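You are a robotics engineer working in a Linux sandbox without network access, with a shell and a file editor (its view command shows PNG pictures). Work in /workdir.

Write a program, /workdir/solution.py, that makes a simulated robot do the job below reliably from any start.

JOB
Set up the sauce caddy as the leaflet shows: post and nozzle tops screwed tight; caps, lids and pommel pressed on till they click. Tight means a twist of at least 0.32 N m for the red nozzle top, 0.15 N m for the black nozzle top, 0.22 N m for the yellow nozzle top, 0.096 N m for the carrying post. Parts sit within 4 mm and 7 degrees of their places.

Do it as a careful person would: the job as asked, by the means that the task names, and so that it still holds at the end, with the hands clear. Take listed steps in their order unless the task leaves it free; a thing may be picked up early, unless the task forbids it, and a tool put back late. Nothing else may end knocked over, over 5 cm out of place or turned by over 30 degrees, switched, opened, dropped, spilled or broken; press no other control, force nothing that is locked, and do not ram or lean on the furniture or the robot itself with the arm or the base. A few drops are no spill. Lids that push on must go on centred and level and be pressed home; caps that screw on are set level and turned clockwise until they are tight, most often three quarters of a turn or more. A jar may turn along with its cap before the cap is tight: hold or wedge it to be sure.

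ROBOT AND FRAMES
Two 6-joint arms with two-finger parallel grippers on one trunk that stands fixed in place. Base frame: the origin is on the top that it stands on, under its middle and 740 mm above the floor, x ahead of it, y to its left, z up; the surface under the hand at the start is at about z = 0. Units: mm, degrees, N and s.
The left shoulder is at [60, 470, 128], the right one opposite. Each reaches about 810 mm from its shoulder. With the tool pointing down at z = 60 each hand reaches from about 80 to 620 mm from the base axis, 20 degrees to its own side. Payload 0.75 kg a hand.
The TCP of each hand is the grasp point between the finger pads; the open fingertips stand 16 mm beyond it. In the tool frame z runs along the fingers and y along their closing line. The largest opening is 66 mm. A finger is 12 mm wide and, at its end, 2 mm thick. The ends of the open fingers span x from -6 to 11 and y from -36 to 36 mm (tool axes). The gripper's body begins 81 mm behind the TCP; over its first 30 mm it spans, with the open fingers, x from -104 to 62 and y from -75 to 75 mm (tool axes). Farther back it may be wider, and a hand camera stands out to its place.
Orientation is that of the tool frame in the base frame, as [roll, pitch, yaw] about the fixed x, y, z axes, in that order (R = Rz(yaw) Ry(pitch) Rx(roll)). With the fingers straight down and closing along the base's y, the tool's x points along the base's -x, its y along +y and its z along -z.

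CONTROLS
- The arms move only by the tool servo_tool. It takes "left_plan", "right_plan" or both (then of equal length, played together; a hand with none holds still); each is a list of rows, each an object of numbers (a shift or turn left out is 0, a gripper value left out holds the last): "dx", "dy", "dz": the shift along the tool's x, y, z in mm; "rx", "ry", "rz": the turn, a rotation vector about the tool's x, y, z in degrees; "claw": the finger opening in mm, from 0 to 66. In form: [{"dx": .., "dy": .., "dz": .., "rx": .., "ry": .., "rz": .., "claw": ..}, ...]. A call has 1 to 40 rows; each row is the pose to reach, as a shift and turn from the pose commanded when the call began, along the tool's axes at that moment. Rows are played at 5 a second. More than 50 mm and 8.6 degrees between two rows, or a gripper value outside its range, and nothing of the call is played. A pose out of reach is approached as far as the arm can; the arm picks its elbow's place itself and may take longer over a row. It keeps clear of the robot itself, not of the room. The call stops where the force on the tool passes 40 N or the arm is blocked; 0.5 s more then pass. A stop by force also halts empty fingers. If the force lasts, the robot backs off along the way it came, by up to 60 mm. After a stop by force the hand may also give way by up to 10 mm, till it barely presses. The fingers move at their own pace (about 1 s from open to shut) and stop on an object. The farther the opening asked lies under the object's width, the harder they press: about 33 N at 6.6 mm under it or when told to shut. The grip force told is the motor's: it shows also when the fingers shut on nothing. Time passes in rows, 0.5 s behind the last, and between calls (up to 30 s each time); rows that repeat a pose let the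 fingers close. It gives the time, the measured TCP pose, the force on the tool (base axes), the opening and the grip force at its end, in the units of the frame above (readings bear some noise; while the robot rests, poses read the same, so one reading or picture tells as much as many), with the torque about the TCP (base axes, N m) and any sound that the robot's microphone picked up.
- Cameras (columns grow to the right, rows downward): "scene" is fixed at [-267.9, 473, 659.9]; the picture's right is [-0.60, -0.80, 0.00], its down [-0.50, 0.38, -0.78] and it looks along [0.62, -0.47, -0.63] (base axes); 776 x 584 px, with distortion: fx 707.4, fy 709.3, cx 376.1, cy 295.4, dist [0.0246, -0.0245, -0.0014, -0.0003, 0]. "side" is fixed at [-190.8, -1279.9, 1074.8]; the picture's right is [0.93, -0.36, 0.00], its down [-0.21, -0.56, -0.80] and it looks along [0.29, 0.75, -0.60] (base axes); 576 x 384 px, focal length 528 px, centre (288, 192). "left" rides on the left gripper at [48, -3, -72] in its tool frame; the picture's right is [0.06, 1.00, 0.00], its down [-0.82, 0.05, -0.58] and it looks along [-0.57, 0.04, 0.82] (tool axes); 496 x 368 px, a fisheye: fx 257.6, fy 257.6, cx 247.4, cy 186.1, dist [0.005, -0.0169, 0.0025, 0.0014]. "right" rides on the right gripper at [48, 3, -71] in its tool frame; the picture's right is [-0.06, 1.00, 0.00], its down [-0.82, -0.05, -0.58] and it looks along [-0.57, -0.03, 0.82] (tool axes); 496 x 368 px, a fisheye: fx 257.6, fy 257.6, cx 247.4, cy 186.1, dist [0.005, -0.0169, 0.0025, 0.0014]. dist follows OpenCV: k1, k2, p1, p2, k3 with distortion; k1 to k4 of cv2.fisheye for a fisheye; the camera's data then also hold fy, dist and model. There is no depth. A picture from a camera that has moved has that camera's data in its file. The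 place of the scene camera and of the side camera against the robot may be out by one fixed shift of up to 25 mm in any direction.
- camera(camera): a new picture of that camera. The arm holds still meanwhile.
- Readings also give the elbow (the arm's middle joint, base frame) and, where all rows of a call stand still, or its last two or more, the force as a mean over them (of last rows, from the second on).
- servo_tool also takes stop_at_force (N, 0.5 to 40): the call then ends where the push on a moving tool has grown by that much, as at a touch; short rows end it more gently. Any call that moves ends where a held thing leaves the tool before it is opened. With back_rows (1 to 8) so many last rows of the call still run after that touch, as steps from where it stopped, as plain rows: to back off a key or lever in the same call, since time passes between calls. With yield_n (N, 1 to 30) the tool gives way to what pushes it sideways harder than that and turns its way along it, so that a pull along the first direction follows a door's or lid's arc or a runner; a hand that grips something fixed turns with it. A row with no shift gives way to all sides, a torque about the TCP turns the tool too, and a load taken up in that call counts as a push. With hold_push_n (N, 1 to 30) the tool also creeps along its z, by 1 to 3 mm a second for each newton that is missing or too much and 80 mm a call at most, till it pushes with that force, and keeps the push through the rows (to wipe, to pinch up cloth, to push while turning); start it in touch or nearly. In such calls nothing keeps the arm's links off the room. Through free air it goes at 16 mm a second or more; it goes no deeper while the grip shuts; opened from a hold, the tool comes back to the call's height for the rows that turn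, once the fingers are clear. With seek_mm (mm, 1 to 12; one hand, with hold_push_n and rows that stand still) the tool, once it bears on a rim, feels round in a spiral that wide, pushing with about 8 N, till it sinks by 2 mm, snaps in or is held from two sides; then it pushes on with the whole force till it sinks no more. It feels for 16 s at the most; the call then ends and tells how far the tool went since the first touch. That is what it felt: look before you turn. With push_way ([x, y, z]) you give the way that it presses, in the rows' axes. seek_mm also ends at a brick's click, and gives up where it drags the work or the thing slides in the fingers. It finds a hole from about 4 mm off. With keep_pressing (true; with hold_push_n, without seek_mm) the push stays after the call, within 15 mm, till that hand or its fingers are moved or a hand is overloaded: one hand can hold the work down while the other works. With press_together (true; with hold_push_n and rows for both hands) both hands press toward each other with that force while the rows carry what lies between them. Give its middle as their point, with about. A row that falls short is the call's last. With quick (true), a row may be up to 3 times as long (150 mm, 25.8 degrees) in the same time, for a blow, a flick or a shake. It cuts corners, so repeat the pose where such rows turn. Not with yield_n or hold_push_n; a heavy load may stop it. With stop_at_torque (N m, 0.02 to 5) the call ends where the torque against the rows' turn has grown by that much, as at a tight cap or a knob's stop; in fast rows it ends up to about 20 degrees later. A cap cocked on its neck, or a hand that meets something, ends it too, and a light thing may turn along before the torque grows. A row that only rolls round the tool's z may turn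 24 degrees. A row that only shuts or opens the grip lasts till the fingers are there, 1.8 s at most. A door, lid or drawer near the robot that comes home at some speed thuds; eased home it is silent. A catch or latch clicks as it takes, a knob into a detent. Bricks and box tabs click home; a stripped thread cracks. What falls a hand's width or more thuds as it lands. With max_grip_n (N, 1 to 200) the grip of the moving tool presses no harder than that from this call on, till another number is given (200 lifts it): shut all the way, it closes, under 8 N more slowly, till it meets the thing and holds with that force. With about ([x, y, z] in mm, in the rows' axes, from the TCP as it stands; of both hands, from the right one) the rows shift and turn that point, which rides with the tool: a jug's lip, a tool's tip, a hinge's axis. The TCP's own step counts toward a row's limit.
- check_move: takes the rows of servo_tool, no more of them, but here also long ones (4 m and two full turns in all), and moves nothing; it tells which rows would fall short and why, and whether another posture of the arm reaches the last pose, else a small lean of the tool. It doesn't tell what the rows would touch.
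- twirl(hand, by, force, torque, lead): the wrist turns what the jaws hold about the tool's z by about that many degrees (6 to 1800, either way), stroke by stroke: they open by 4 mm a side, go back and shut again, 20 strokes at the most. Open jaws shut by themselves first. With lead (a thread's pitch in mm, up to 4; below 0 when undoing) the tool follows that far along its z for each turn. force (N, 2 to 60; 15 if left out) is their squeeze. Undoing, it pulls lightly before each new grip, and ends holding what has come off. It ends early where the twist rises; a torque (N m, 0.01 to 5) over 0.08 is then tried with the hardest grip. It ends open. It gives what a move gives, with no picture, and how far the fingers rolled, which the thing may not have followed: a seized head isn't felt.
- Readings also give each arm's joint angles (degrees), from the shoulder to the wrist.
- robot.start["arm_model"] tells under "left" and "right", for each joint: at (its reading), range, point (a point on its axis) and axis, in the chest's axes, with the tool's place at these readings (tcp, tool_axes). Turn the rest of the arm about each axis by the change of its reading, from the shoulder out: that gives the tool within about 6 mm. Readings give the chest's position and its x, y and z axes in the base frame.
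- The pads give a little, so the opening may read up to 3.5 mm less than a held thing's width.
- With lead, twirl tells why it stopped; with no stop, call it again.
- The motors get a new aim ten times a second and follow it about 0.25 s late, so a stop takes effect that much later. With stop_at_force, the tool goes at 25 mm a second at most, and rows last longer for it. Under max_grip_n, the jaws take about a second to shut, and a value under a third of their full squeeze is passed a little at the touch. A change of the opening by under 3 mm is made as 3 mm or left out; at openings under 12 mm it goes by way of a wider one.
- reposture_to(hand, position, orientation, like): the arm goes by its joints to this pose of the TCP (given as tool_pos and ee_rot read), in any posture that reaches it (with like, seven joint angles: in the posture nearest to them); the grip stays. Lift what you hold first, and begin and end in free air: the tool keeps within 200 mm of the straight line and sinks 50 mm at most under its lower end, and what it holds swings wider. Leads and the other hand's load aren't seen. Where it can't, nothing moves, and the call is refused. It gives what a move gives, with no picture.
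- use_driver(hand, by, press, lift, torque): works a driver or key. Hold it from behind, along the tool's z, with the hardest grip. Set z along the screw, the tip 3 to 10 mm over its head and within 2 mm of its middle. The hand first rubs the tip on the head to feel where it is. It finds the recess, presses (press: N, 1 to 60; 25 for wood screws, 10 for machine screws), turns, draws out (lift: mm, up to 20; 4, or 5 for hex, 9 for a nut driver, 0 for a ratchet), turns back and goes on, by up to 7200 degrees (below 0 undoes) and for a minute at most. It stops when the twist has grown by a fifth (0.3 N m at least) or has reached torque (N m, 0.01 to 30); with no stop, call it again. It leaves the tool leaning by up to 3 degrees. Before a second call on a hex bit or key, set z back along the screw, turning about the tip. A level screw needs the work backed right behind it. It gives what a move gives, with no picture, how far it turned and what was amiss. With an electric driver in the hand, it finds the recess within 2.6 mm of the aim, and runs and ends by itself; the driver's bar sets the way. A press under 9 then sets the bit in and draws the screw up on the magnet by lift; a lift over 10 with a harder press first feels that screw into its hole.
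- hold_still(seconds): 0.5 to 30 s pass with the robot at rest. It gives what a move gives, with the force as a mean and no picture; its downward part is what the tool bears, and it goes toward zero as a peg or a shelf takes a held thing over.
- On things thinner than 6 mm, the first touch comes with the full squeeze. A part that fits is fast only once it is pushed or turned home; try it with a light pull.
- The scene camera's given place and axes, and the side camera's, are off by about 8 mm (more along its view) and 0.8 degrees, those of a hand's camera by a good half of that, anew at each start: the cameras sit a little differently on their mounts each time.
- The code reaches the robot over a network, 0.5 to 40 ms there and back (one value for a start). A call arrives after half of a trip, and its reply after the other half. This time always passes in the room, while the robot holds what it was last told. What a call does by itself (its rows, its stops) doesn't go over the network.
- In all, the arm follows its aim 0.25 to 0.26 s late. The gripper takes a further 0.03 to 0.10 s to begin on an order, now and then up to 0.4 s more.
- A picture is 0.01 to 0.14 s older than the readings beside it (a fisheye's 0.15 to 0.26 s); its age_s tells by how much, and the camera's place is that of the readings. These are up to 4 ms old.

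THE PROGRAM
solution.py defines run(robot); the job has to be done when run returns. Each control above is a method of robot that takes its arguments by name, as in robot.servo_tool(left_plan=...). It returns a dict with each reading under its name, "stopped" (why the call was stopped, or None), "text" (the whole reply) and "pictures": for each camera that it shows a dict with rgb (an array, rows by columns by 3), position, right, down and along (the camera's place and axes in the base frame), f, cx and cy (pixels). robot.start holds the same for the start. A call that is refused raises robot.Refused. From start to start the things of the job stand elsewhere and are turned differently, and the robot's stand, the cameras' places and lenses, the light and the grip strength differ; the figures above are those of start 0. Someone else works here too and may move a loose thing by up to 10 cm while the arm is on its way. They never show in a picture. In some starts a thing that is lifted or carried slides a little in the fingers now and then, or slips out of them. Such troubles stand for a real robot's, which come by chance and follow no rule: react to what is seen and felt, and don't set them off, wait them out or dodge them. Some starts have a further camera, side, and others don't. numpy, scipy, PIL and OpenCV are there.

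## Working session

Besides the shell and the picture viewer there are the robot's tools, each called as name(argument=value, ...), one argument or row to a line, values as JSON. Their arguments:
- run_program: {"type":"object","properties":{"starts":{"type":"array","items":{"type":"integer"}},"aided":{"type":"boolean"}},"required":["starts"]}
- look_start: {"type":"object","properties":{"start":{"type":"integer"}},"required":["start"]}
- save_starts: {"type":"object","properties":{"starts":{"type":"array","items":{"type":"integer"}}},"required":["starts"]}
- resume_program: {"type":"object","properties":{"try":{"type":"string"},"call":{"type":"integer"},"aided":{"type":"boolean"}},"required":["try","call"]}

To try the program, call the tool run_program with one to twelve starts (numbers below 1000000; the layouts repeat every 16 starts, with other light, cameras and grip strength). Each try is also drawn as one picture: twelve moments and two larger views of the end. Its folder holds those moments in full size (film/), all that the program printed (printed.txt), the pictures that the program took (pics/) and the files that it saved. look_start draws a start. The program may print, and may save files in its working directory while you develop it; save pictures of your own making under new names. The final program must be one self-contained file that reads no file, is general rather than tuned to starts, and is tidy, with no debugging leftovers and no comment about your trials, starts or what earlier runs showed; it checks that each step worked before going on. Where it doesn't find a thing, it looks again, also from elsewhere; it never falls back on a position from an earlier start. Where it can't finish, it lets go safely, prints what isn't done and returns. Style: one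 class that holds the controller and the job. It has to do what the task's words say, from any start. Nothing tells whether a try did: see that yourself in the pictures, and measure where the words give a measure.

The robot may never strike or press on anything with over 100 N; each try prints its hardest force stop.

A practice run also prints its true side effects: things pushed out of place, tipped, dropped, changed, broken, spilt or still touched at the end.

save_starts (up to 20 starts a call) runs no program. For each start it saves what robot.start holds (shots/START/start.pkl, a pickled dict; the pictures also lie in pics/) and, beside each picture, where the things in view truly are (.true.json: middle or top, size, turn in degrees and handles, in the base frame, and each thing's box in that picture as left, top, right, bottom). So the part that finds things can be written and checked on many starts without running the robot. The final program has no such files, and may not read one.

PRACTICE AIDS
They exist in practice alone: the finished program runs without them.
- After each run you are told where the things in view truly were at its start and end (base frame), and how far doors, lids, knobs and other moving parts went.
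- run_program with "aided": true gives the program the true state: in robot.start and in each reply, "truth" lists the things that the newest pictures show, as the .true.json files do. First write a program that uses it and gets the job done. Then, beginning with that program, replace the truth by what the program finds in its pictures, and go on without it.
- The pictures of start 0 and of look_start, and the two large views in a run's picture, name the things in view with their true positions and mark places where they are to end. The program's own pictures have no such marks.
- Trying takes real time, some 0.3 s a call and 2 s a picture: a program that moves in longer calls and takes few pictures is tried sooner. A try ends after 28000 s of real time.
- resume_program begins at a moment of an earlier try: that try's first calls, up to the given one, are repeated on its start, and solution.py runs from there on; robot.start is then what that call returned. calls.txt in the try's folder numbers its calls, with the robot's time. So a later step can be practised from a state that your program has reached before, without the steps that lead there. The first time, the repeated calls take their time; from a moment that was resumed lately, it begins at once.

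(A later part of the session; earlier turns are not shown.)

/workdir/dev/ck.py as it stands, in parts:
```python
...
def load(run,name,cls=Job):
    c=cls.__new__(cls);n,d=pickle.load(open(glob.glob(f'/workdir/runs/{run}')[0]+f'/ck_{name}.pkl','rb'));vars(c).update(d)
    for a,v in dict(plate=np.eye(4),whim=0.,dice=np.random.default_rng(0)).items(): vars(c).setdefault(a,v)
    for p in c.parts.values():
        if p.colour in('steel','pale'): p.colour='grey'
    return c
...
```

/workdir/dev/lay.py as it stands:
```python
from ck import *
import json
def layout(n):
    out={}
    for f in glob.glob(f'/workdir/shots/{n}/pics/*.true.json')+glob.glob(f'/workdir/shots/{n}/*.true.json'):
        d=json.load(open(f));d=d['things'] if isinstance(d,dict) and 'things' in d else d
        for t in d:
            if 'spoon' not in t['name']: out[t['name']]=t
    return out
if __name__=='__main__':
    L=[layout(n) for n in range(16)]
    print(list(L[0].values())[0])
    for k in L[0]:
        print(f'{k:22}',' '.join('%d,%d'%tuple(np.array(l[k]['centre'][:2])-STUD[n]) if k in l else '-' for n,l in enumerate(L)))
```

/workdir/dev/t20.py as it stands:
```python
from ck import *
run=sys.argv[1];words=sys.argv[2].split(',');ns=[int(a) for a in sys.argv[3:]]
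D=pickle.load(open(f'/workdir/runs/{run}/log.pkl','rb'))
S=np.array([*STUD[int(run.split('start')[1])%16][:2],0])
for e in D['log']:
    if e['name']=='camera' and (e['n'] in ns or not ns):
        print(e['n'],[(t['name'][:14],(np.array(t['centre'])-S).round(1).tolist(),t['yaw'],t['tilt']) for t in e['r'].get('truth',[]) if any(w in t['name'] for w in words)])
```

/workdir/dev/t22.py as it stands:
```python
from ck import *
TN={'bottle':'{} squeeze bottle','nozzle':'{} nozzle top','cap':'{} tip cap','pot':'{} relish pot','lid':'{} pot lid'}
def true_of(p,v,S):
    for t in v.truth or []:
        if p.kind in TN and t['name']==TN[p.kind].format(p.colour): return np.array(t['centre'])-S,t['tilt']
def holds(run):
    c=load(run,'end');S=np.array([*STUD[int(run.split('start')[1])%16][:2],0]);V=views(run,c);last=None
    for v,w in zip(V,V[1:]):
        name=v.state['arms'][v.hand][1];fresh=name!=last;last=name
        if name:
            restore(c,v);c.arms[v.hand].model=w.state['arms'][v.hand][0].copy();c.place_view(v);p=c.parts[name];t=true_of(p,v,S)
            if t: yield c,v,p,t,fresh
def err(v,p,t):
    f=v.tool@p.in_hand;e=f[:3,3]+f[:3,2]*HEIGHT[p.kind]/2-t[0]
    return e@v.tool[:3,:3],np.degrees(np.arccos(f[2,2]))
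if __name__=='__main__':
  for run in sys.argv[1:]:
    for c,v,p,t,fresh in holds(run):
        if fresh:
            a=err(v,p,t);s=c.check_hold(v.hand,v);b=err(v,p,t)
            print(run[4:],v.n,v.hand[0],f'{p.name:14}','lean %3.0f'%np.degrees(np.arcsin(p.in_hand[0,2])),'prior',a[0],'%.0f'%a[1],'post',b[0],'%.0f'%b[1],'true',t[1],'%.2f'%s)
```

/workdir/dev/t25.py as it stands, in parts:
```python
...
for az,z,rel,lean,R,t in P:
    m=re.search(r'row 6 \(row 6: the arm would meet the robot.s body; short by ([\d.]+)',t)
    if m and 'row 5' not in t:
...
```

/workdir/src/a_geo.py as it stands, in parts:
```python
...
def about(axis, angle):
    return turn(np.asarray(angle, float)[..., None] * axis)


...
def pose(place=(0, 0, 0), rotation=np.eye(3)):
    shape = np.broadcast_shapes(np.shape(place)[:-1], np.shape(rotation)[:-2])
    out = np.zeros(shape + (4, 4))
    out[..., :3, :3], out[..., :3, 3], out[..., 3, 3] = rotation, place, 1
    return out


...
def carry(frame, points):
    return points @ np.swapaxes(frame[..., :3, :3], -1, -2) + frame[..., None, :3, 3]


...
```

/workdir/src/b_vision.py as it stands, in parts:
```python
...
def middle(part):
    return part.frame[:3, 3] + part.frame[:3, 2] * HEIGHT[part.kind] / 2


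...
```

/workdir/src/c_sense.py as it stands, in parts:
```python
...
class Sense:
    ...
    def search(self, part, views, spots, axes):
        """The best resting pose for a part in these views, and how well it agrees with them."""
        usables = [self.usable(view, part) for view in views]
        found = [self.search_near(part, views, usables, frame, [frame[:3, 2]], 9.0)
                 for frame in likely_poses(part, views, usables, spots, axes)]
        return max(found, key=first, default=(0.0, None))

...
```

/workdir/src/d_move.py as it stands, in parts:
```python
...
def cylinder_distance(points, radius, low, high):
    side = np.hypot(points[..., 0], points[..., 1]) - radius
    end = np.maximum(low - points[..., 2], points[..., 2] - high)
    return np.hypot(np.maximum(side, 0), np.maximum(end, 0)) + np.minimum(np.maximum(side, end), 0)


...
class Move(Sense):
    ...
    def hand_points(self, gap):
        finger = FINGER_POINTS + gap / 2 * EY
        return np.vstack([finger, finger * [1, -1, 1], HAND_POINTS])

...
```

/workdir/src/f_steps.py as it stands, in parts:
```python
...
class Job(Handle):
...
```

```bash
cd /workdir; sed -E 's/left hand would fall short: //; s/the arm would //; s/; no clear.*//; s/ and [0-9.]+ degrees//' runs/036_start15/out.txt | cut -c1-90 | awk '{printf "%s | ", $0; if (NR%2==0) print ""}' | sed -E 's/row ([0-9]) \(row [0-9]: /r\1 /g; s/meet the robot.s //g; s/short by //g' | head -70
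```

```text
0 18 0 0 row 4, 5, 6 (row 4: joint 6 at its end (1 is at the shoulder); 2.0 mm | 0 18 0 12 row 4, 5, 6 (row 4: joint 6 at its end (1 is at the shoulder); 2.0 mm | 
0 18 0 24 row 4, 5, 6 (row 4: joint 6 at its end (1 is at the shoulder); 2.0 mm | 0 18 0 36 row 4, 5, 6 (row 4: joint 6 at its end (1 is at the shoulder); 2.0 mm | 
0 18 90 0 r6 body; 111.0 mm | 0 18 90 12 r6 body; 101.0 mm | 
0 18 90 24 r6 body; 89.0 mm | 0 18 90 36 r6 body; 83.0 mm | 
0 18 180 0 r6 body; 81.0 mm | 0 18 180 12 r6 body; 70.0 mm | 
0 18 180 24 r6 body; 62.0 mm | 0 18 180 36 r6 body; 61.0 mm | 
0 86 0 0 row 4, 5, 6 (row 4: joint 6 at its end (1 is at the shoulder); 2.0 mm | 0 86 0 12 row 4, 5, 6 (row 4: joint 6 at its end (1 is at the shoulder); 2.0 mm | 
0 86 0 24 row 4, 5, 6 (row 4: joint 6 at its end (1 is at the shoulder); 2.0 mm | 0 86 0 36 row 4, 5, 6 (row 4: joint 6 at its end (1 is at the shoulder); 2.0 mm | 
0 86 90 0 r6 body; 89.0 mm | 0 86 90 12 r6 body; 87.0 mm | 
0 86 90 24 r6 body; 83.0 mm | 0 86 90 36 r6 body; 44.0 mm | 
0 86 180 0 r6 body; 64.0 mm | 0 86 180 12 r6 body; 66.0 mm | 
0 86 180 24 r6 body; 69.0 mm | 0 86 180 36 r6 body; 70.0 mm | 
-45 18 0 0 row 4, 5, 6 (row 4: joint 6 at its end (1 is at the shoulder); 1.0 mm | -45 18 0 12 row 4, 5, 6 (row 4: joint 6 at its end (1 is at the shoulder); 1.0 mm | 
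-45 18 0 24 row 4, 5, 6 (row 4: joint 6 at its end (1 is at the shoulder); 1.0 mm | -45 18 0 36 row 4, 5, 6 (row 4: joint 6 at its end (1 is at the shoulder); 1.0 mm | 
-45 18 90 0 r6 body; 120.0 mm | -45 18 90 12 r6 body; 109.0 mm | 
-45 18 90 24 r6 body; 99.0 mm | -45 18 90 36 r6 body; 96.0 mm | 
-45 18 180 0 r6 body; 82.0 mm | -45 18 180 12 r6 body; 72.0 mm | 
-45 18 180 24 r6 body; 66.0 mm | -45 18 180 36 r6 body; 64.0 mm | 
-45 86 0 0 row 4, 5, 6 (row 4: joint 6 at its end (1 is at the shoulder); 1.0 mm | -45 86 0 12 row 4, 5, 6 (row 4: joint 6 at its end (1 is at the shoulder); 1.0 mm | 
-45 86 0 24 row 4, 5, 6 (row 4: joint 6 at its end (1 is at the shoulder); 2.0 mm | -45 86 0 36 row 4, 5, 6 (row 4: joint 6 at its end (1 is at the shoulder); 1.0 mm | 
-45 86 90 0 r6 body; 99.0 mm | -45 86 90 12 r6 body; 97.0 mm | 
-45 86 90 24 r6 body; 61.0 mm | -45 86 90 36 r6 body; 49.0 mm | 
-45 86 180 0 r6 body; 65.0 mm | -45 86 180 12 r6 body; 68.0 mm | 
-45 86 180 24 r6 body; 71.0 mm | -45 86 180 36 r6 body; 72.0 mm | 
-75 18 0 0 row 4, 5, 6 (row 4: joint 6 at its end (1 is at the shoulder); 9.0 mm | -75 18 0 12 row 4, 5, 6 (row 4: joint 6 at its end (1 is at the shoulder); 9.0 mm | 
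-75 18 0 24 row 4, 5, 6 (row 4: joint 6 at its end (1 is at the shoulder); 9.0 mm | -75 18 0 36 row 3, 4, 5, 6 (row 3: joint 6 at its end (1 is at the shoulder); 13. | 
-75 18 90 0 r6 body; 109.0 mm | -75 18 90 12 r6 body; 97.0 mm | 
-75 18 90 24 r6 body; 89.0 mm | -75 18 90 36 r6 body; 85.0 mm | 
-75 18 180 0 r6 body; 74.0 mm | -75 18 180 12 r6 body; 63.0 mm | 
-75 18 180 24 r6 body; 55.0 mm | -75 18 180 36 r6 body; 53.0 mm | 
-75 86 0 0 row 3, 4, 5, 6 (row 3: joint 6 at its end (1 is at the shoulder); 13.0 | -75 86 0 12 row 3, 4, 5, 6 (row 3: joint 6 at its end (1 is at the shoulder); 13. | 
-75 86 0 24 row 4, 5, 6 (row 4: joint 6 at its end (1 is at the shoulder); 9.0 mm | -75 86 0 36 row 3, 4, 5, 6 (row 3: joint 6 at its end (1 is at the shoulder); 13. | 
-75 86 90 0 r6 body; 87.0 mm | -75 86 90 12 r6 body; 84.0 mm | 
-75 86 90 24 r6 body; 84.0 mm | -75 86 90 36 r6 body; 49.0 mm | 
-75 86 180 0 r6 body; 59.0 mm | -75 86 180 12 r6 body; 61.0 mm | 
-75 86 180 24 r6 body; 64.0 mm | -75 86 180 36 r6 body; 65.0 mm | 
-105 18 0 0 row 3, 4, 5, 6 (row 3: joint 6 at its end (1 is at the shoulder); 23. | -105 18 0 12 row 3, 4, 5, 6 (row 3: joint 6 at its end (1 is at the shoulder); 23 | 
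-105 18 0 24 row 3, 4, 5, 6 (row 3: joint 6 at its end (1 is at the shoulder); 23 | -105 18 0 36 row 4, 5, 6 (row 4: joint 6 at its end (1 is at the shoulder); 15.0  | 
-105 18 90 0 row 4, 5, 6 (row 4: body; 30.0 mm | -105 18 90 12 row 4, 5, 6 (row 4: body; 30.0 mm | 
-105 18 90 24 row 4, 5, 6 (row 4: body; 30.0 mm | -105 18 90 36 row 4, 5, 6 (row 4: body; 30.0 mm | 
-105 18 180 0 row 4, 5, 6 (row 4: body; 20.0 mm | -105 18 180 12 row 4, 5, 6 (row 4: body; 20.0 mm | 
-105 18 180 24 row 4, 5, 6 (row 4: body; 20.0 mm | -105 18 180 36 row 4, 5, 6 (row 4: body; 20.0 mm | 
-105 86 0 0 row 3, 4, 5, 6 (row 3: joint 6 at its end (1 is at the shoulder); 23. | -105 86 0 12 row 3, 4, 5, 6 (row 3: joint 6 at its end (1 is at the shoulder); 23 | 
-105 86 0 24 row 3, 4, 5, 6 (row 3: joint 6 at its end (1 is at the shoulder); 23 | -105 86 0 36 row 4, 5, 6 (row 4: joint 6 at its end (1 is at the shoulder); 15.0  | 
-105 86 90 0 row 4, 5, 6 (row 4: body; 30.0 mm | -105 86 90 12 row 4, 5, 6 (row 4: body; 30.0 mm | 
-105 86 90 24 row 4, 5, 6 (row 4: body; 30.0 mm | -105 86 90 36 row 4, 5, 6 (row 4: body; 30.0 mm | 
-105 86 180 0 row 4, 5, 6 (row 4: body; 20.0 mm | -105 86 180 12 row 4, 5, 6 (row 4: body; 20.0 mm | 
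-105 86 180 24 row 4, 5, 6 (row 4: body; 20.0 mm | -105 86 180 36 row 4, 5, 6 (row 4: body; 20.0 mm | 
-130 18 0 0 row 4, 5, 6 (row 4: joint 6 at its end (1 is at the shoulder); 22.0 m | -130 18 0 12 row 4, 5, 6 (row 4: joint 6 at its end (1 is at the shoulder); 22.0  | 
-130 18 0 24 row 4, 5, 6 (row 4: joint 6 at its end (1 is at the shoulder); 22.0  | -130 18 0 36 row 4, 5, 6 (row 4: joint 6 at its end (1 is at the shoulder); 22.0  | 
-130 18 90 0 row 3, 4, 5, 6 (row 3: body; 89.0 mm | -130 18 90 12 row 3, 4, 5, 6 (row 3: body; 89.0 mm | 
-130 18 90 24 row 3, 4, 5, 6 (row 3: body; 89.0 mm | -130 18 90 36 row 3, 4, 5, 6 (row 3: body; 89.0 mm | 
-130 18 180 0 row 3, 4, 5, 6 (row 3: body; 26.0 mm | -130 18 180 12 row 3, 4, 5, 6 (row 3: body; 26.0 mm | 
-130 18 180 24 row 3, 4, 5, 6 (row 3: body; 26.0 mm | -130 18 180 36 row 3, 4, 5, 6 (row 3: body; 26.0 mm | 
-130 86 0 0 row 4, 5, 6 (row 4: joint 6 at its end (1 is at the shoulder); 22.0 m | -130 86 0 12 row 4, 5, 6 (row 4: joint 6 at its end (1 is at the shoulder); 22.0  | 
-130 86 0 24 row 4, 5, 6 (row 4: joint 6 at its end (1 is at the shoulder); 22.0  | -130 86 0 36 row 4, 5, 6 (row 4: joint 6 at its end (1 is at the shoulder); 22.0  | 
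-130 86 90 0 row 3, 4, 5, 6 (row 3: body; 89.0 mm | -130 86 90 12 row 3, 4, 5, 6 (row 3: body; 89.0 mm | 
-130 86 90 24 row 3, 4, 5, 6 (row 3: body; 89.0 mm | -130 86 90 36 row 3, 4, 5, 6 (row 3: body; 89.0 mm | 
-130 86 180 0 row 3, 4, 5, 6 (row 3: body; 26.0 mm | -130 86 180 12 row 3, 4, 5, 6 (row 3: body; 26.0 mm | 
-130 86 180 24 row 3, 4, 5, 6 (row 3: body; 26.0 mm | -130 86 180 36 row 3, 4, 5, 6 (row 3: body; 26.0 mm | 
```

```bash
cd /workdir/dev; cat > t25.py <<'E'
from ck import *
import re
from scipy.optimize import minimize
P=pickle.load(open('/workdir/runs/036_start15/probe.pkl','rb'));D=[]
pts=Job.hand_points(None,62)
for az,z,rel,lean,R,t in P:
    m=re.search(r'row 6 \(row 6: the arm would meet the robot.s body; short by ([\d.]+)',t)
    if m and 'row 5' not in t:
        T=pose((60+float(m.group(1)))*about(EZ,az)[:,0]+z*EZ,R);D.append((az,z,rel,lean,carry(T,pts)))
def dist(X,p): return np.minimum(cylinder_distance(X,p[0],0,p[1]),cylinder_distance(X,p[2],0,p[3])).min()
def box(X,p):
    d=np.stack([abs(X[:,0])-p[4],abs(X[:,1])-p[4],X[:,2]-p[5]],-1);return min(dist(X,p),np.linalg.norm(np.maximum(d,0),axis=1).min())
for f,p0 in((dist,[112,75,80,175]),(box,[100,75,70,175,100,30])):
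    r=minimize(lambda p:sum((f(d[4],p)-0)**2 for d in D),p0,method='Powell');print(r.x,np.sqrt(r.fun/len(D)))
    print(np.array([f(d[4],r.x) for d in D]).reshape(-1,4,4).round().astype(int).reshape(3,-1))
print(np.array([dist(d[4],[112,75,106,175]) for d in D]).round().astype(int).reshape(3,-1))
E
python t25.py; grep -h -B3 "meet the robot" /workdir/runs/0[23]*/out.txt | grep -v "row 6\|row 4\|row 3, 4" | cut -c1-200 | head -20
```

```text
[114.9  84.5  14.  175. ] 4.774382237338597
[[ -5  -1  -3  -8  -4   2  -1  -4  -3  -4   0   5   3   4   6   5]
 [  4   6   7   5  -4   2   3  -1   5   5   0   7   3   6   7   7]
 [ -7  -5  -3  -6  -4  -3  -8 -11  -3  -7   0   7  -2  -1   1   0]]
[113.8  82.   66.1 175.  136.8  30. ] 4.41592763819818
[[ -3   0  -2  -7  -2   0   0  -3  -1  -2   2   2  -4   5   7   6]
 [  0   0   0   0  -2   0   0   0   7   6   2   7  -3   7   9   8]
 [ -5  -4  -2  -5  -3  -2  -7 -10  -2  -5   2   7  -9   1   2   1]]
[[-10  -1   0  -5 -27 -24 -15  -1 -18  -7   0 -38 -27 -16  -7   8]
 [ -1   7  10   8 -26 -22 -11   2  -8   3 -22 -33 -27 -15  -6  10]
 [-12  -5   0  -3 -34 -31 -22  -9 -20 -10   1 -33 -27 -18  -7   3]]
80 blue pot hover 0
82 blue pot grip
85 green lid hover 0
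   [86 servo_tool] right hand out of reach, approached as far as the arm can: row 3 (row 3: the arm would meet the robot's body; short by 10.0 mm and 0.0 degrees)
--
81 blue pot hover 0
83 blue pot grip
87 green lid hover 24
   [88 servo_tool] right hand out of reach, approached as far as the arm can: row 3 (row 3: the arm would meet the robot's body; short by 8.0 mm and 0.0 degrees)
--
MARK yellow_cap call 527 t=697.3
>mount black cap [527] t=697.3
    refit black cap -> True 0.76 <[-128.6  473.2    7. ] z[39.7 41.3 -0. ]> [530]
   [532 servo_tool] left hand out of reach, approached as far as the arm can: row 14 (row 14: the arm would meet the robot's body; short by 4.0 mm and 2.0 degrees)
--
--
--
--
--
--
```

```bash
cd /workdir; f=$(grep -l "MARK yellow_cap call 527" runs/*/out.txt); echo $f; grep -A14 "mount yellow cap \[" $f | cut -c1-190 | head -40; grep -A8 "MARK yellow_cap" $f | cut -c1-190; python dev/t20.py $(echo $f | cut -d/ -f2) "black tip" 530; python dev/lay.py | cut -c1-200
```

```text
runs/032_start0/out.txt
>mount yellow cap [478] t=618.0
    refit yellow cap -> False 0.87 <[ 78.8 426.5   7. ] z[46.5 33.5 -0. ]> [480]
    refit yellow cap -> True 0.94 <[ 78.9 425.9   7. ] z[45.5 34.9 -0. ]> [482]
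    refit yellow cap -> True 0.94 <[ 79.4 425.8   7. ] z[45.1 35.3 -0. ]> [484]
    refit yellow cap -> False 0.92 <[ 94.2 437.9   7. ] z[-45.5 -34.8  -0. ]> [486]
  inspect yellow cap -> None <[ 94.2 437.9   7. ] z[-45.5 -34.8  -0. ]> [486]
  righting yellow cap -> {cost=23.14 hand=left grip=<[-8.1  0.  16.2] z[ 45.8  -0.  -34.5]> lean=-37 goal=<[-179.7  -93.4    1.2] z[-5.  -8.6 56.4]>}  [486]
  >take yellow cap left <[-8.1  0.  16.2] z[ 45.8  -0.  -34.5]> [486] t=636.7
    refit yellow cap -> True 0.82 <[ 93.  436.6   7. ] z[-45.4 -35.   -0. ]> [488]
    refit yellow cap -> True 0.85 <[ 92.  435.8   7. ] z[-44.8 -35.8  -0. ]> [490]
  take yellow cap -> True  [494]
    check_hold left -> 0.86 <[ 2.8  0.  20.3] z[-43.9   0.  -36.9]> [496]
    refit yellow cap -> True 0.85 <[-177.5  -91.1   -0. ] z[ 0.   0.  57.3]> [500]
  set_down left -> None  [500]
  hand_over yellow cap -> {cost=18.11 hand=right grip=<[ 0.2  0.4 21. ] z[  0.    0.  -57.3]> lean=0 goal=<[-150.2   -4.8    0. ] z[ 0.   0.  57.3]>}  [500]
MARK yellow_cap call 527 t=697.3
>mount black cap [527] t=697.3
    refit black cap -> True 0.76 <[-128.6  473.2    7. ] z[39.7 41.3 -0. ]> [530]
   [532 servo_tool] left hand out of reach, approached as far as the arm can: row 14 (row 14: the arm would meet the robot's body; short by 4.0 mm and 2.0 degrees)
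  !inspect black cap Trouble('the arm was stopped on its way') [532]
!mount black cap Trouble('the arm was stopped on its way') [532]
Traceback (most recent call last):
  File "/workdir/src/d_move.py", line 267, in travel
    raise Trouble('the arm was stopped on its way')
530 [('black tip cap', [121.0, 423.0, 7.0], -128.0, 90)]
{'name': 'red squeeze bottle', 'centre': [328.0, 292.0, 66.0], 'size': [48.0, 48.0, 114.0], 'yaw': -123.0, 'tilt': 0, 'foot_top_z': [9.0, 123.0], 'box': [296, 80, 353, 142]}
red squeeze bottle     51,347 205,449 40,350 61,335 179,439 139,187 137,265 64,343 183,451 131,347 199,448 91,340 193,450 131,363 137,222 161,275
black squeeze bottle   115,199 120,295 130,350 134,445 130,350 110,318 116,444 198,448 131,366 157,450 154,300 194,433 109,446 84,478 176,433 37,444
yellow squeeze bottle  -144,386 -50,350 -50,350 -106,428 -54,423 -179,392 -159,415 -149,254 -42,302 -188,274 -136,305 -177,273 -162,253 -191,404 -45,277 -45,300
green relish pot       130,-220 130,-220 130,-220 161,-241 108,-239 130,-220 122,-225 130,-220 130,-220 130,-220 116,-225 135,-193 130,-220 160,-238 160,-218 130,-220
orange relish pot      -65,-237 -58,-228 -71,-220 -47,-195 -68,-222 -50,-220 -50,-220 -63,-199 -59,-244 -50,-220 -50,-220 -50,-220 -50,-220 -50,-220 -62,-286 -65,-221
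blue relish pot        64,-205 40,-220 30,-224 27,-250 21,-232 40,-220 40,-220 40,-220 40,-220 46,-239 40,-220 40,-220 40,-220 72,-214 74,-229 58,-198
red nozzle top         130,273 42,463 194,446 130,273 104,264 95,253 128,340 103,226 91,446 124,210 68,343 130,273 44,329 102,292 151,343 137,363
red tip cap            -123,196 19,229 -142,179 -78,196 -84,210 -120,231 -80,193 -112,158 -145,135 -131,228 -134,104 -71,226 -124,197 -18,193 -84,221 -55,225
black nozzle top       -72,279 -168,402 -260,251 -145,279 -70,294 -50,273 -62,428 -45,427 -215,385 -53,291 -50,273 -21,348 -160,362 -35,300 -217,301 -134,340
black tip cap          121,423 146,169 60,292 142,164 142,185 46,432 109,73 63,294 155,170 46,416 38,428 156,334 83,195 188,432 49,448 108,148
yellow nozzle top      40,273 40,273 114,201 72,439 40,273 40,273 63,290 137,332 56,242 52,226 40,273 40,273 63,269 40,273 40,273 45,247
yellow tip cap         85,430 76,181 78,420 123,34 161,231 162,250 155,168 177,380 43,364 176,183 114,227 56,204 38,429 124,150 64,184 142,161
green pot lid          -58,-318 -50,-320 -8,-415 -65,-333 -50,-320 -50,-320 -129,-369 -263,-298 -50,-320 -52,-308 -50,-337 -232,-359 -205,-325 -50,-320 -20,-448 -50,-320
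```

```bash
cd /workdir/dev; cat > t26.py <<'E'
from ck import *
from lay import layout
from t22 import TN
for run in sys.argv[1:]:
    n=int(run.split('start')[1])%16;c=load(run,'survey');L=layout(n);out=[]
    for p in c.parts.values():
        k=p.kind in TN and TN[p.kind].format(p.colour)
        if p.frame is None: out.append(p.name+' None')
        elif k in L:
            e=middle(p)-L[k]['centre']+np.array([*STUD[n],0])
            if np.linalg.norm(e)>2.5 or p.kind=='cap': out.append(f'{p.name} {e.round().astype(int)}')
    print(run,out)
E
python t26.py $(ls ../runs | grep ^033); python t22.py 033_start1 033_start3 033_start4 033_start6 | cut -c1-150
```

```text
033_start1 ['yellow cap [0 0 2]', 'black cap [ 0 -2  0]', 'red cap [ 1 -1  2]']
033_start13 ['yellow cap [ 0 -1  0]', 'black cap [-2 -2  0]', 'red cap [0 0 2]']
033_start15 ['yellow cap [0 0 2]', 'black cap [-1  0  0]', 'red cap [ 0 -1  2]']
033_start3 ['yellow cap [162 -73  -9]', 'black cap [-1  0  2]', 'red cap [ 0 -1  2]']
033_start4 ['yellow cap [ 0 -1  2]', 'black cap [0 0 0]', 'red cap [0 0 2]']
033_start6 ['yellow cap [-4  1  0]', 'black cap [-1  0  0]', 'red cap [0 0 2]']
033_start8 ['yellow cap [-1 -1  2]', 'black cap [  77 -218   -9]', 'red cap [-1 -1  0]']
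033_start9 ['yellow cap [-1 -1  0]', 'black cap [ 1 -1  0]', 'red cap [ 1 -1  2]']
start1 101 l yellow bottle  lean  -0 prior [ 0.1 -0.8 -0. ] 0 post [-0.1 -0.9 -1.7] 0 true 0 0.91
start1 114 r yellow bottle  lean -12 prior [-2.3 -0.5 -7.4] 1 post [ 0.1 -0.1 -0.5] 0 true 0 0.89
start1 132 l black bottle   lean  -6 prior [-3.6 -0.4 -6.7] 0 post [-2.4 -0.4  0.5] 6 true 1 0.52
start1 241 l black bottle   lean -12 prior [-1.5  0.3 -1.6] 0 post [-1.   0.4 -0.8] 0 true 2 0.51
start1 287 l red bottle     lean  -0 prior [-0.3 -0.4 -1.5] 0 post [ 0.3 -0.4  0.1] 1 true 1 0.93
start1 303 l yellow nozzle  lean   0 prior [-1.9 -0.2 -0.9] 0 post [-1.2 -0.1 -0.5] 0 true 0 0.97
start1 317 r yellow nozzle  lean   1 prior [ 0.2 -0.2  0.8] 1 post [-0.5  0.1  0.1] 1 true 1 0.98
start1 370 l black nozzle   lean  36 prior [-0.5 -1.8  2.3] 0 post [-0.3 -1.8 -0.5] 0 true 0 0.82
start1 481 l red nozzle     lean  -0 prior [ 1.5 -0.3  0.8] 0 post [-0.2 -0.2 -0.3] 0 true 0 0.91
start3 105 l yellow bottle  lean  24 prior [ 0.4 -0.7  2.2] 0 post [-0.1 -0.4  0.5] 0 true 0 0.82
start3 120 r yellow bottle  lean -13 prior [-3.  -0.  -2.2] 1 post [-0.6  0.2 -0.6] 0 true 0 0.79
start3 138 l black bottle   lean -12 prior [0.2 0.2 0.5] 0 post [0.4 0.5 0.4] 1 true 1 0.74
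start3 155 l red bottle     lean  -0 prior [ 0.7 -0.2  1.7] 0 post [0.7 0.2 0.7] 0 true 0 0.97
start3 171 l yellow nozzle  lean   0 prior [ 0.  -0.5  1.6] 0 post [0.4 0.2 0.1] 0 true 0 0.98
start3 188 r yellow nozzle  lean   1 prior [ 1.5 -0.3 -1.4] 1 post [ 1.  -0.  -0.4] 1 true 1 0.97
start3 239 l black nozzle   lean -12 prior [ 1.4 -0.8  0.3] 0 post [ 0.8 -0.1 -0.5] 0 true 0 0.81
start3 314 l red nozzle     lean   0 prior [1.4 0.3 1. ] 0 post [0.6 1.  0.3] 0 true 0 0.98
start3 418 r orange pot     lean -11 prior [ 1.5 -1.2  0.8] 0 post [ 0.4 -0.6  0.3] 1 true 1 0.92
start3 433 r blue pot       lean -12 prior [-0.1 -0.1  1.4] 0 post [0.1 0.1 0.3] 0 true 1 0.67
start4 100 l yellow bottle  lean  -0 prior [ 1.5 -0.2 -0.6] 0 post [ 1.3 -0.  -0.9] 1 true 1 0.93
start4 114 r yellow bottle  lean -12 prior [ 1.3 -0.4  0.5] 1 post [ 0.5 -0.4 -0.5] 1 true 1 0.94
start4 130 l black bottle   lean -12 prior [ 0.9 -0.   1. ] 0 post [1.  0.2 0.3] 0 true 0 0.70
start4 147 l red bottle     lean   0 prior [3.4 0.  1.4] 0 post [1.2 0.  0.4] 0 true 0 0.93
start4 163 l yellow nozzle  lean -11 prior [ 2.2 -0.8  0.3] 0 post [ 1.5 -0.6 -0.2] 0 true 1 0.98
start4 180 r yellow nozzle  lean   0 prior [0.2 0.4 0.2] 1 post [0.7 0.7 0.2] 1 true 1 0.97
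start4 244 l black nozzle   lean -11 prior [ 0.1 -0.6  1.8] 0 post [-0.  -0.5  0.7] 0 true 0 0.79
start4 311 l red nozzle     lean   1 prior [ 0.8  0.  -0. ] 0 post [ 1.   0.3 -0.1] 0 true 0 0.98
start6 103 l yellow bottle  lean  23 prior [ 2.7 -0.9 -3.5] 0 post [-0.  -0.4 -1.7] 1 true 2 0.88
start6 117 r yellow bottle  lean   0 prior [ 0.9 -0.6 -1.2] 1 post [ 0.9 -0.6 -0.3] 1 true 1 0.93
start6 133 l black bottle   lean -12 prior [ 1.  -0.2 -0.1] 0 post [0.9 0.2 0.3] 0 true 0 0.66
start6 157 l red bottle     lean  -0 prior [ 2.5 -0.4 -0.7] 0 post [ 1.  -0.   0.1] 1 true 0 0.96
start6 185 l yellow nozzle  lean   0 prior [ 3.  -1.2 -0.5] 0 post [ 0.9 -0.5 -1.4] 0 true 0 0.93
start6 203 r yellow nozzle  lean   0 prior [ 0.8 -0.1 -0.6] 1 post [ 1.1  0.1 -0.3] 1 true 1 0.97
start6 261 l black nozzle   lean  24 prior [-1.1 -0.4  0.4] 1 post [-1.2  0.5 -0.3] 1 true 1 0.96
start6 384 l red nozzle     lean   0 prior [ 2.2 -0.9  0.4] 0 post [-1.7 -0.1  1.8] 0 true 1 0.84
start6 489 l red nozzle     lean -23 prior [ 1.4 -1.1  1.1] 0 post [ 1.  -0.3  0.5] 0 true 1 0.95
```

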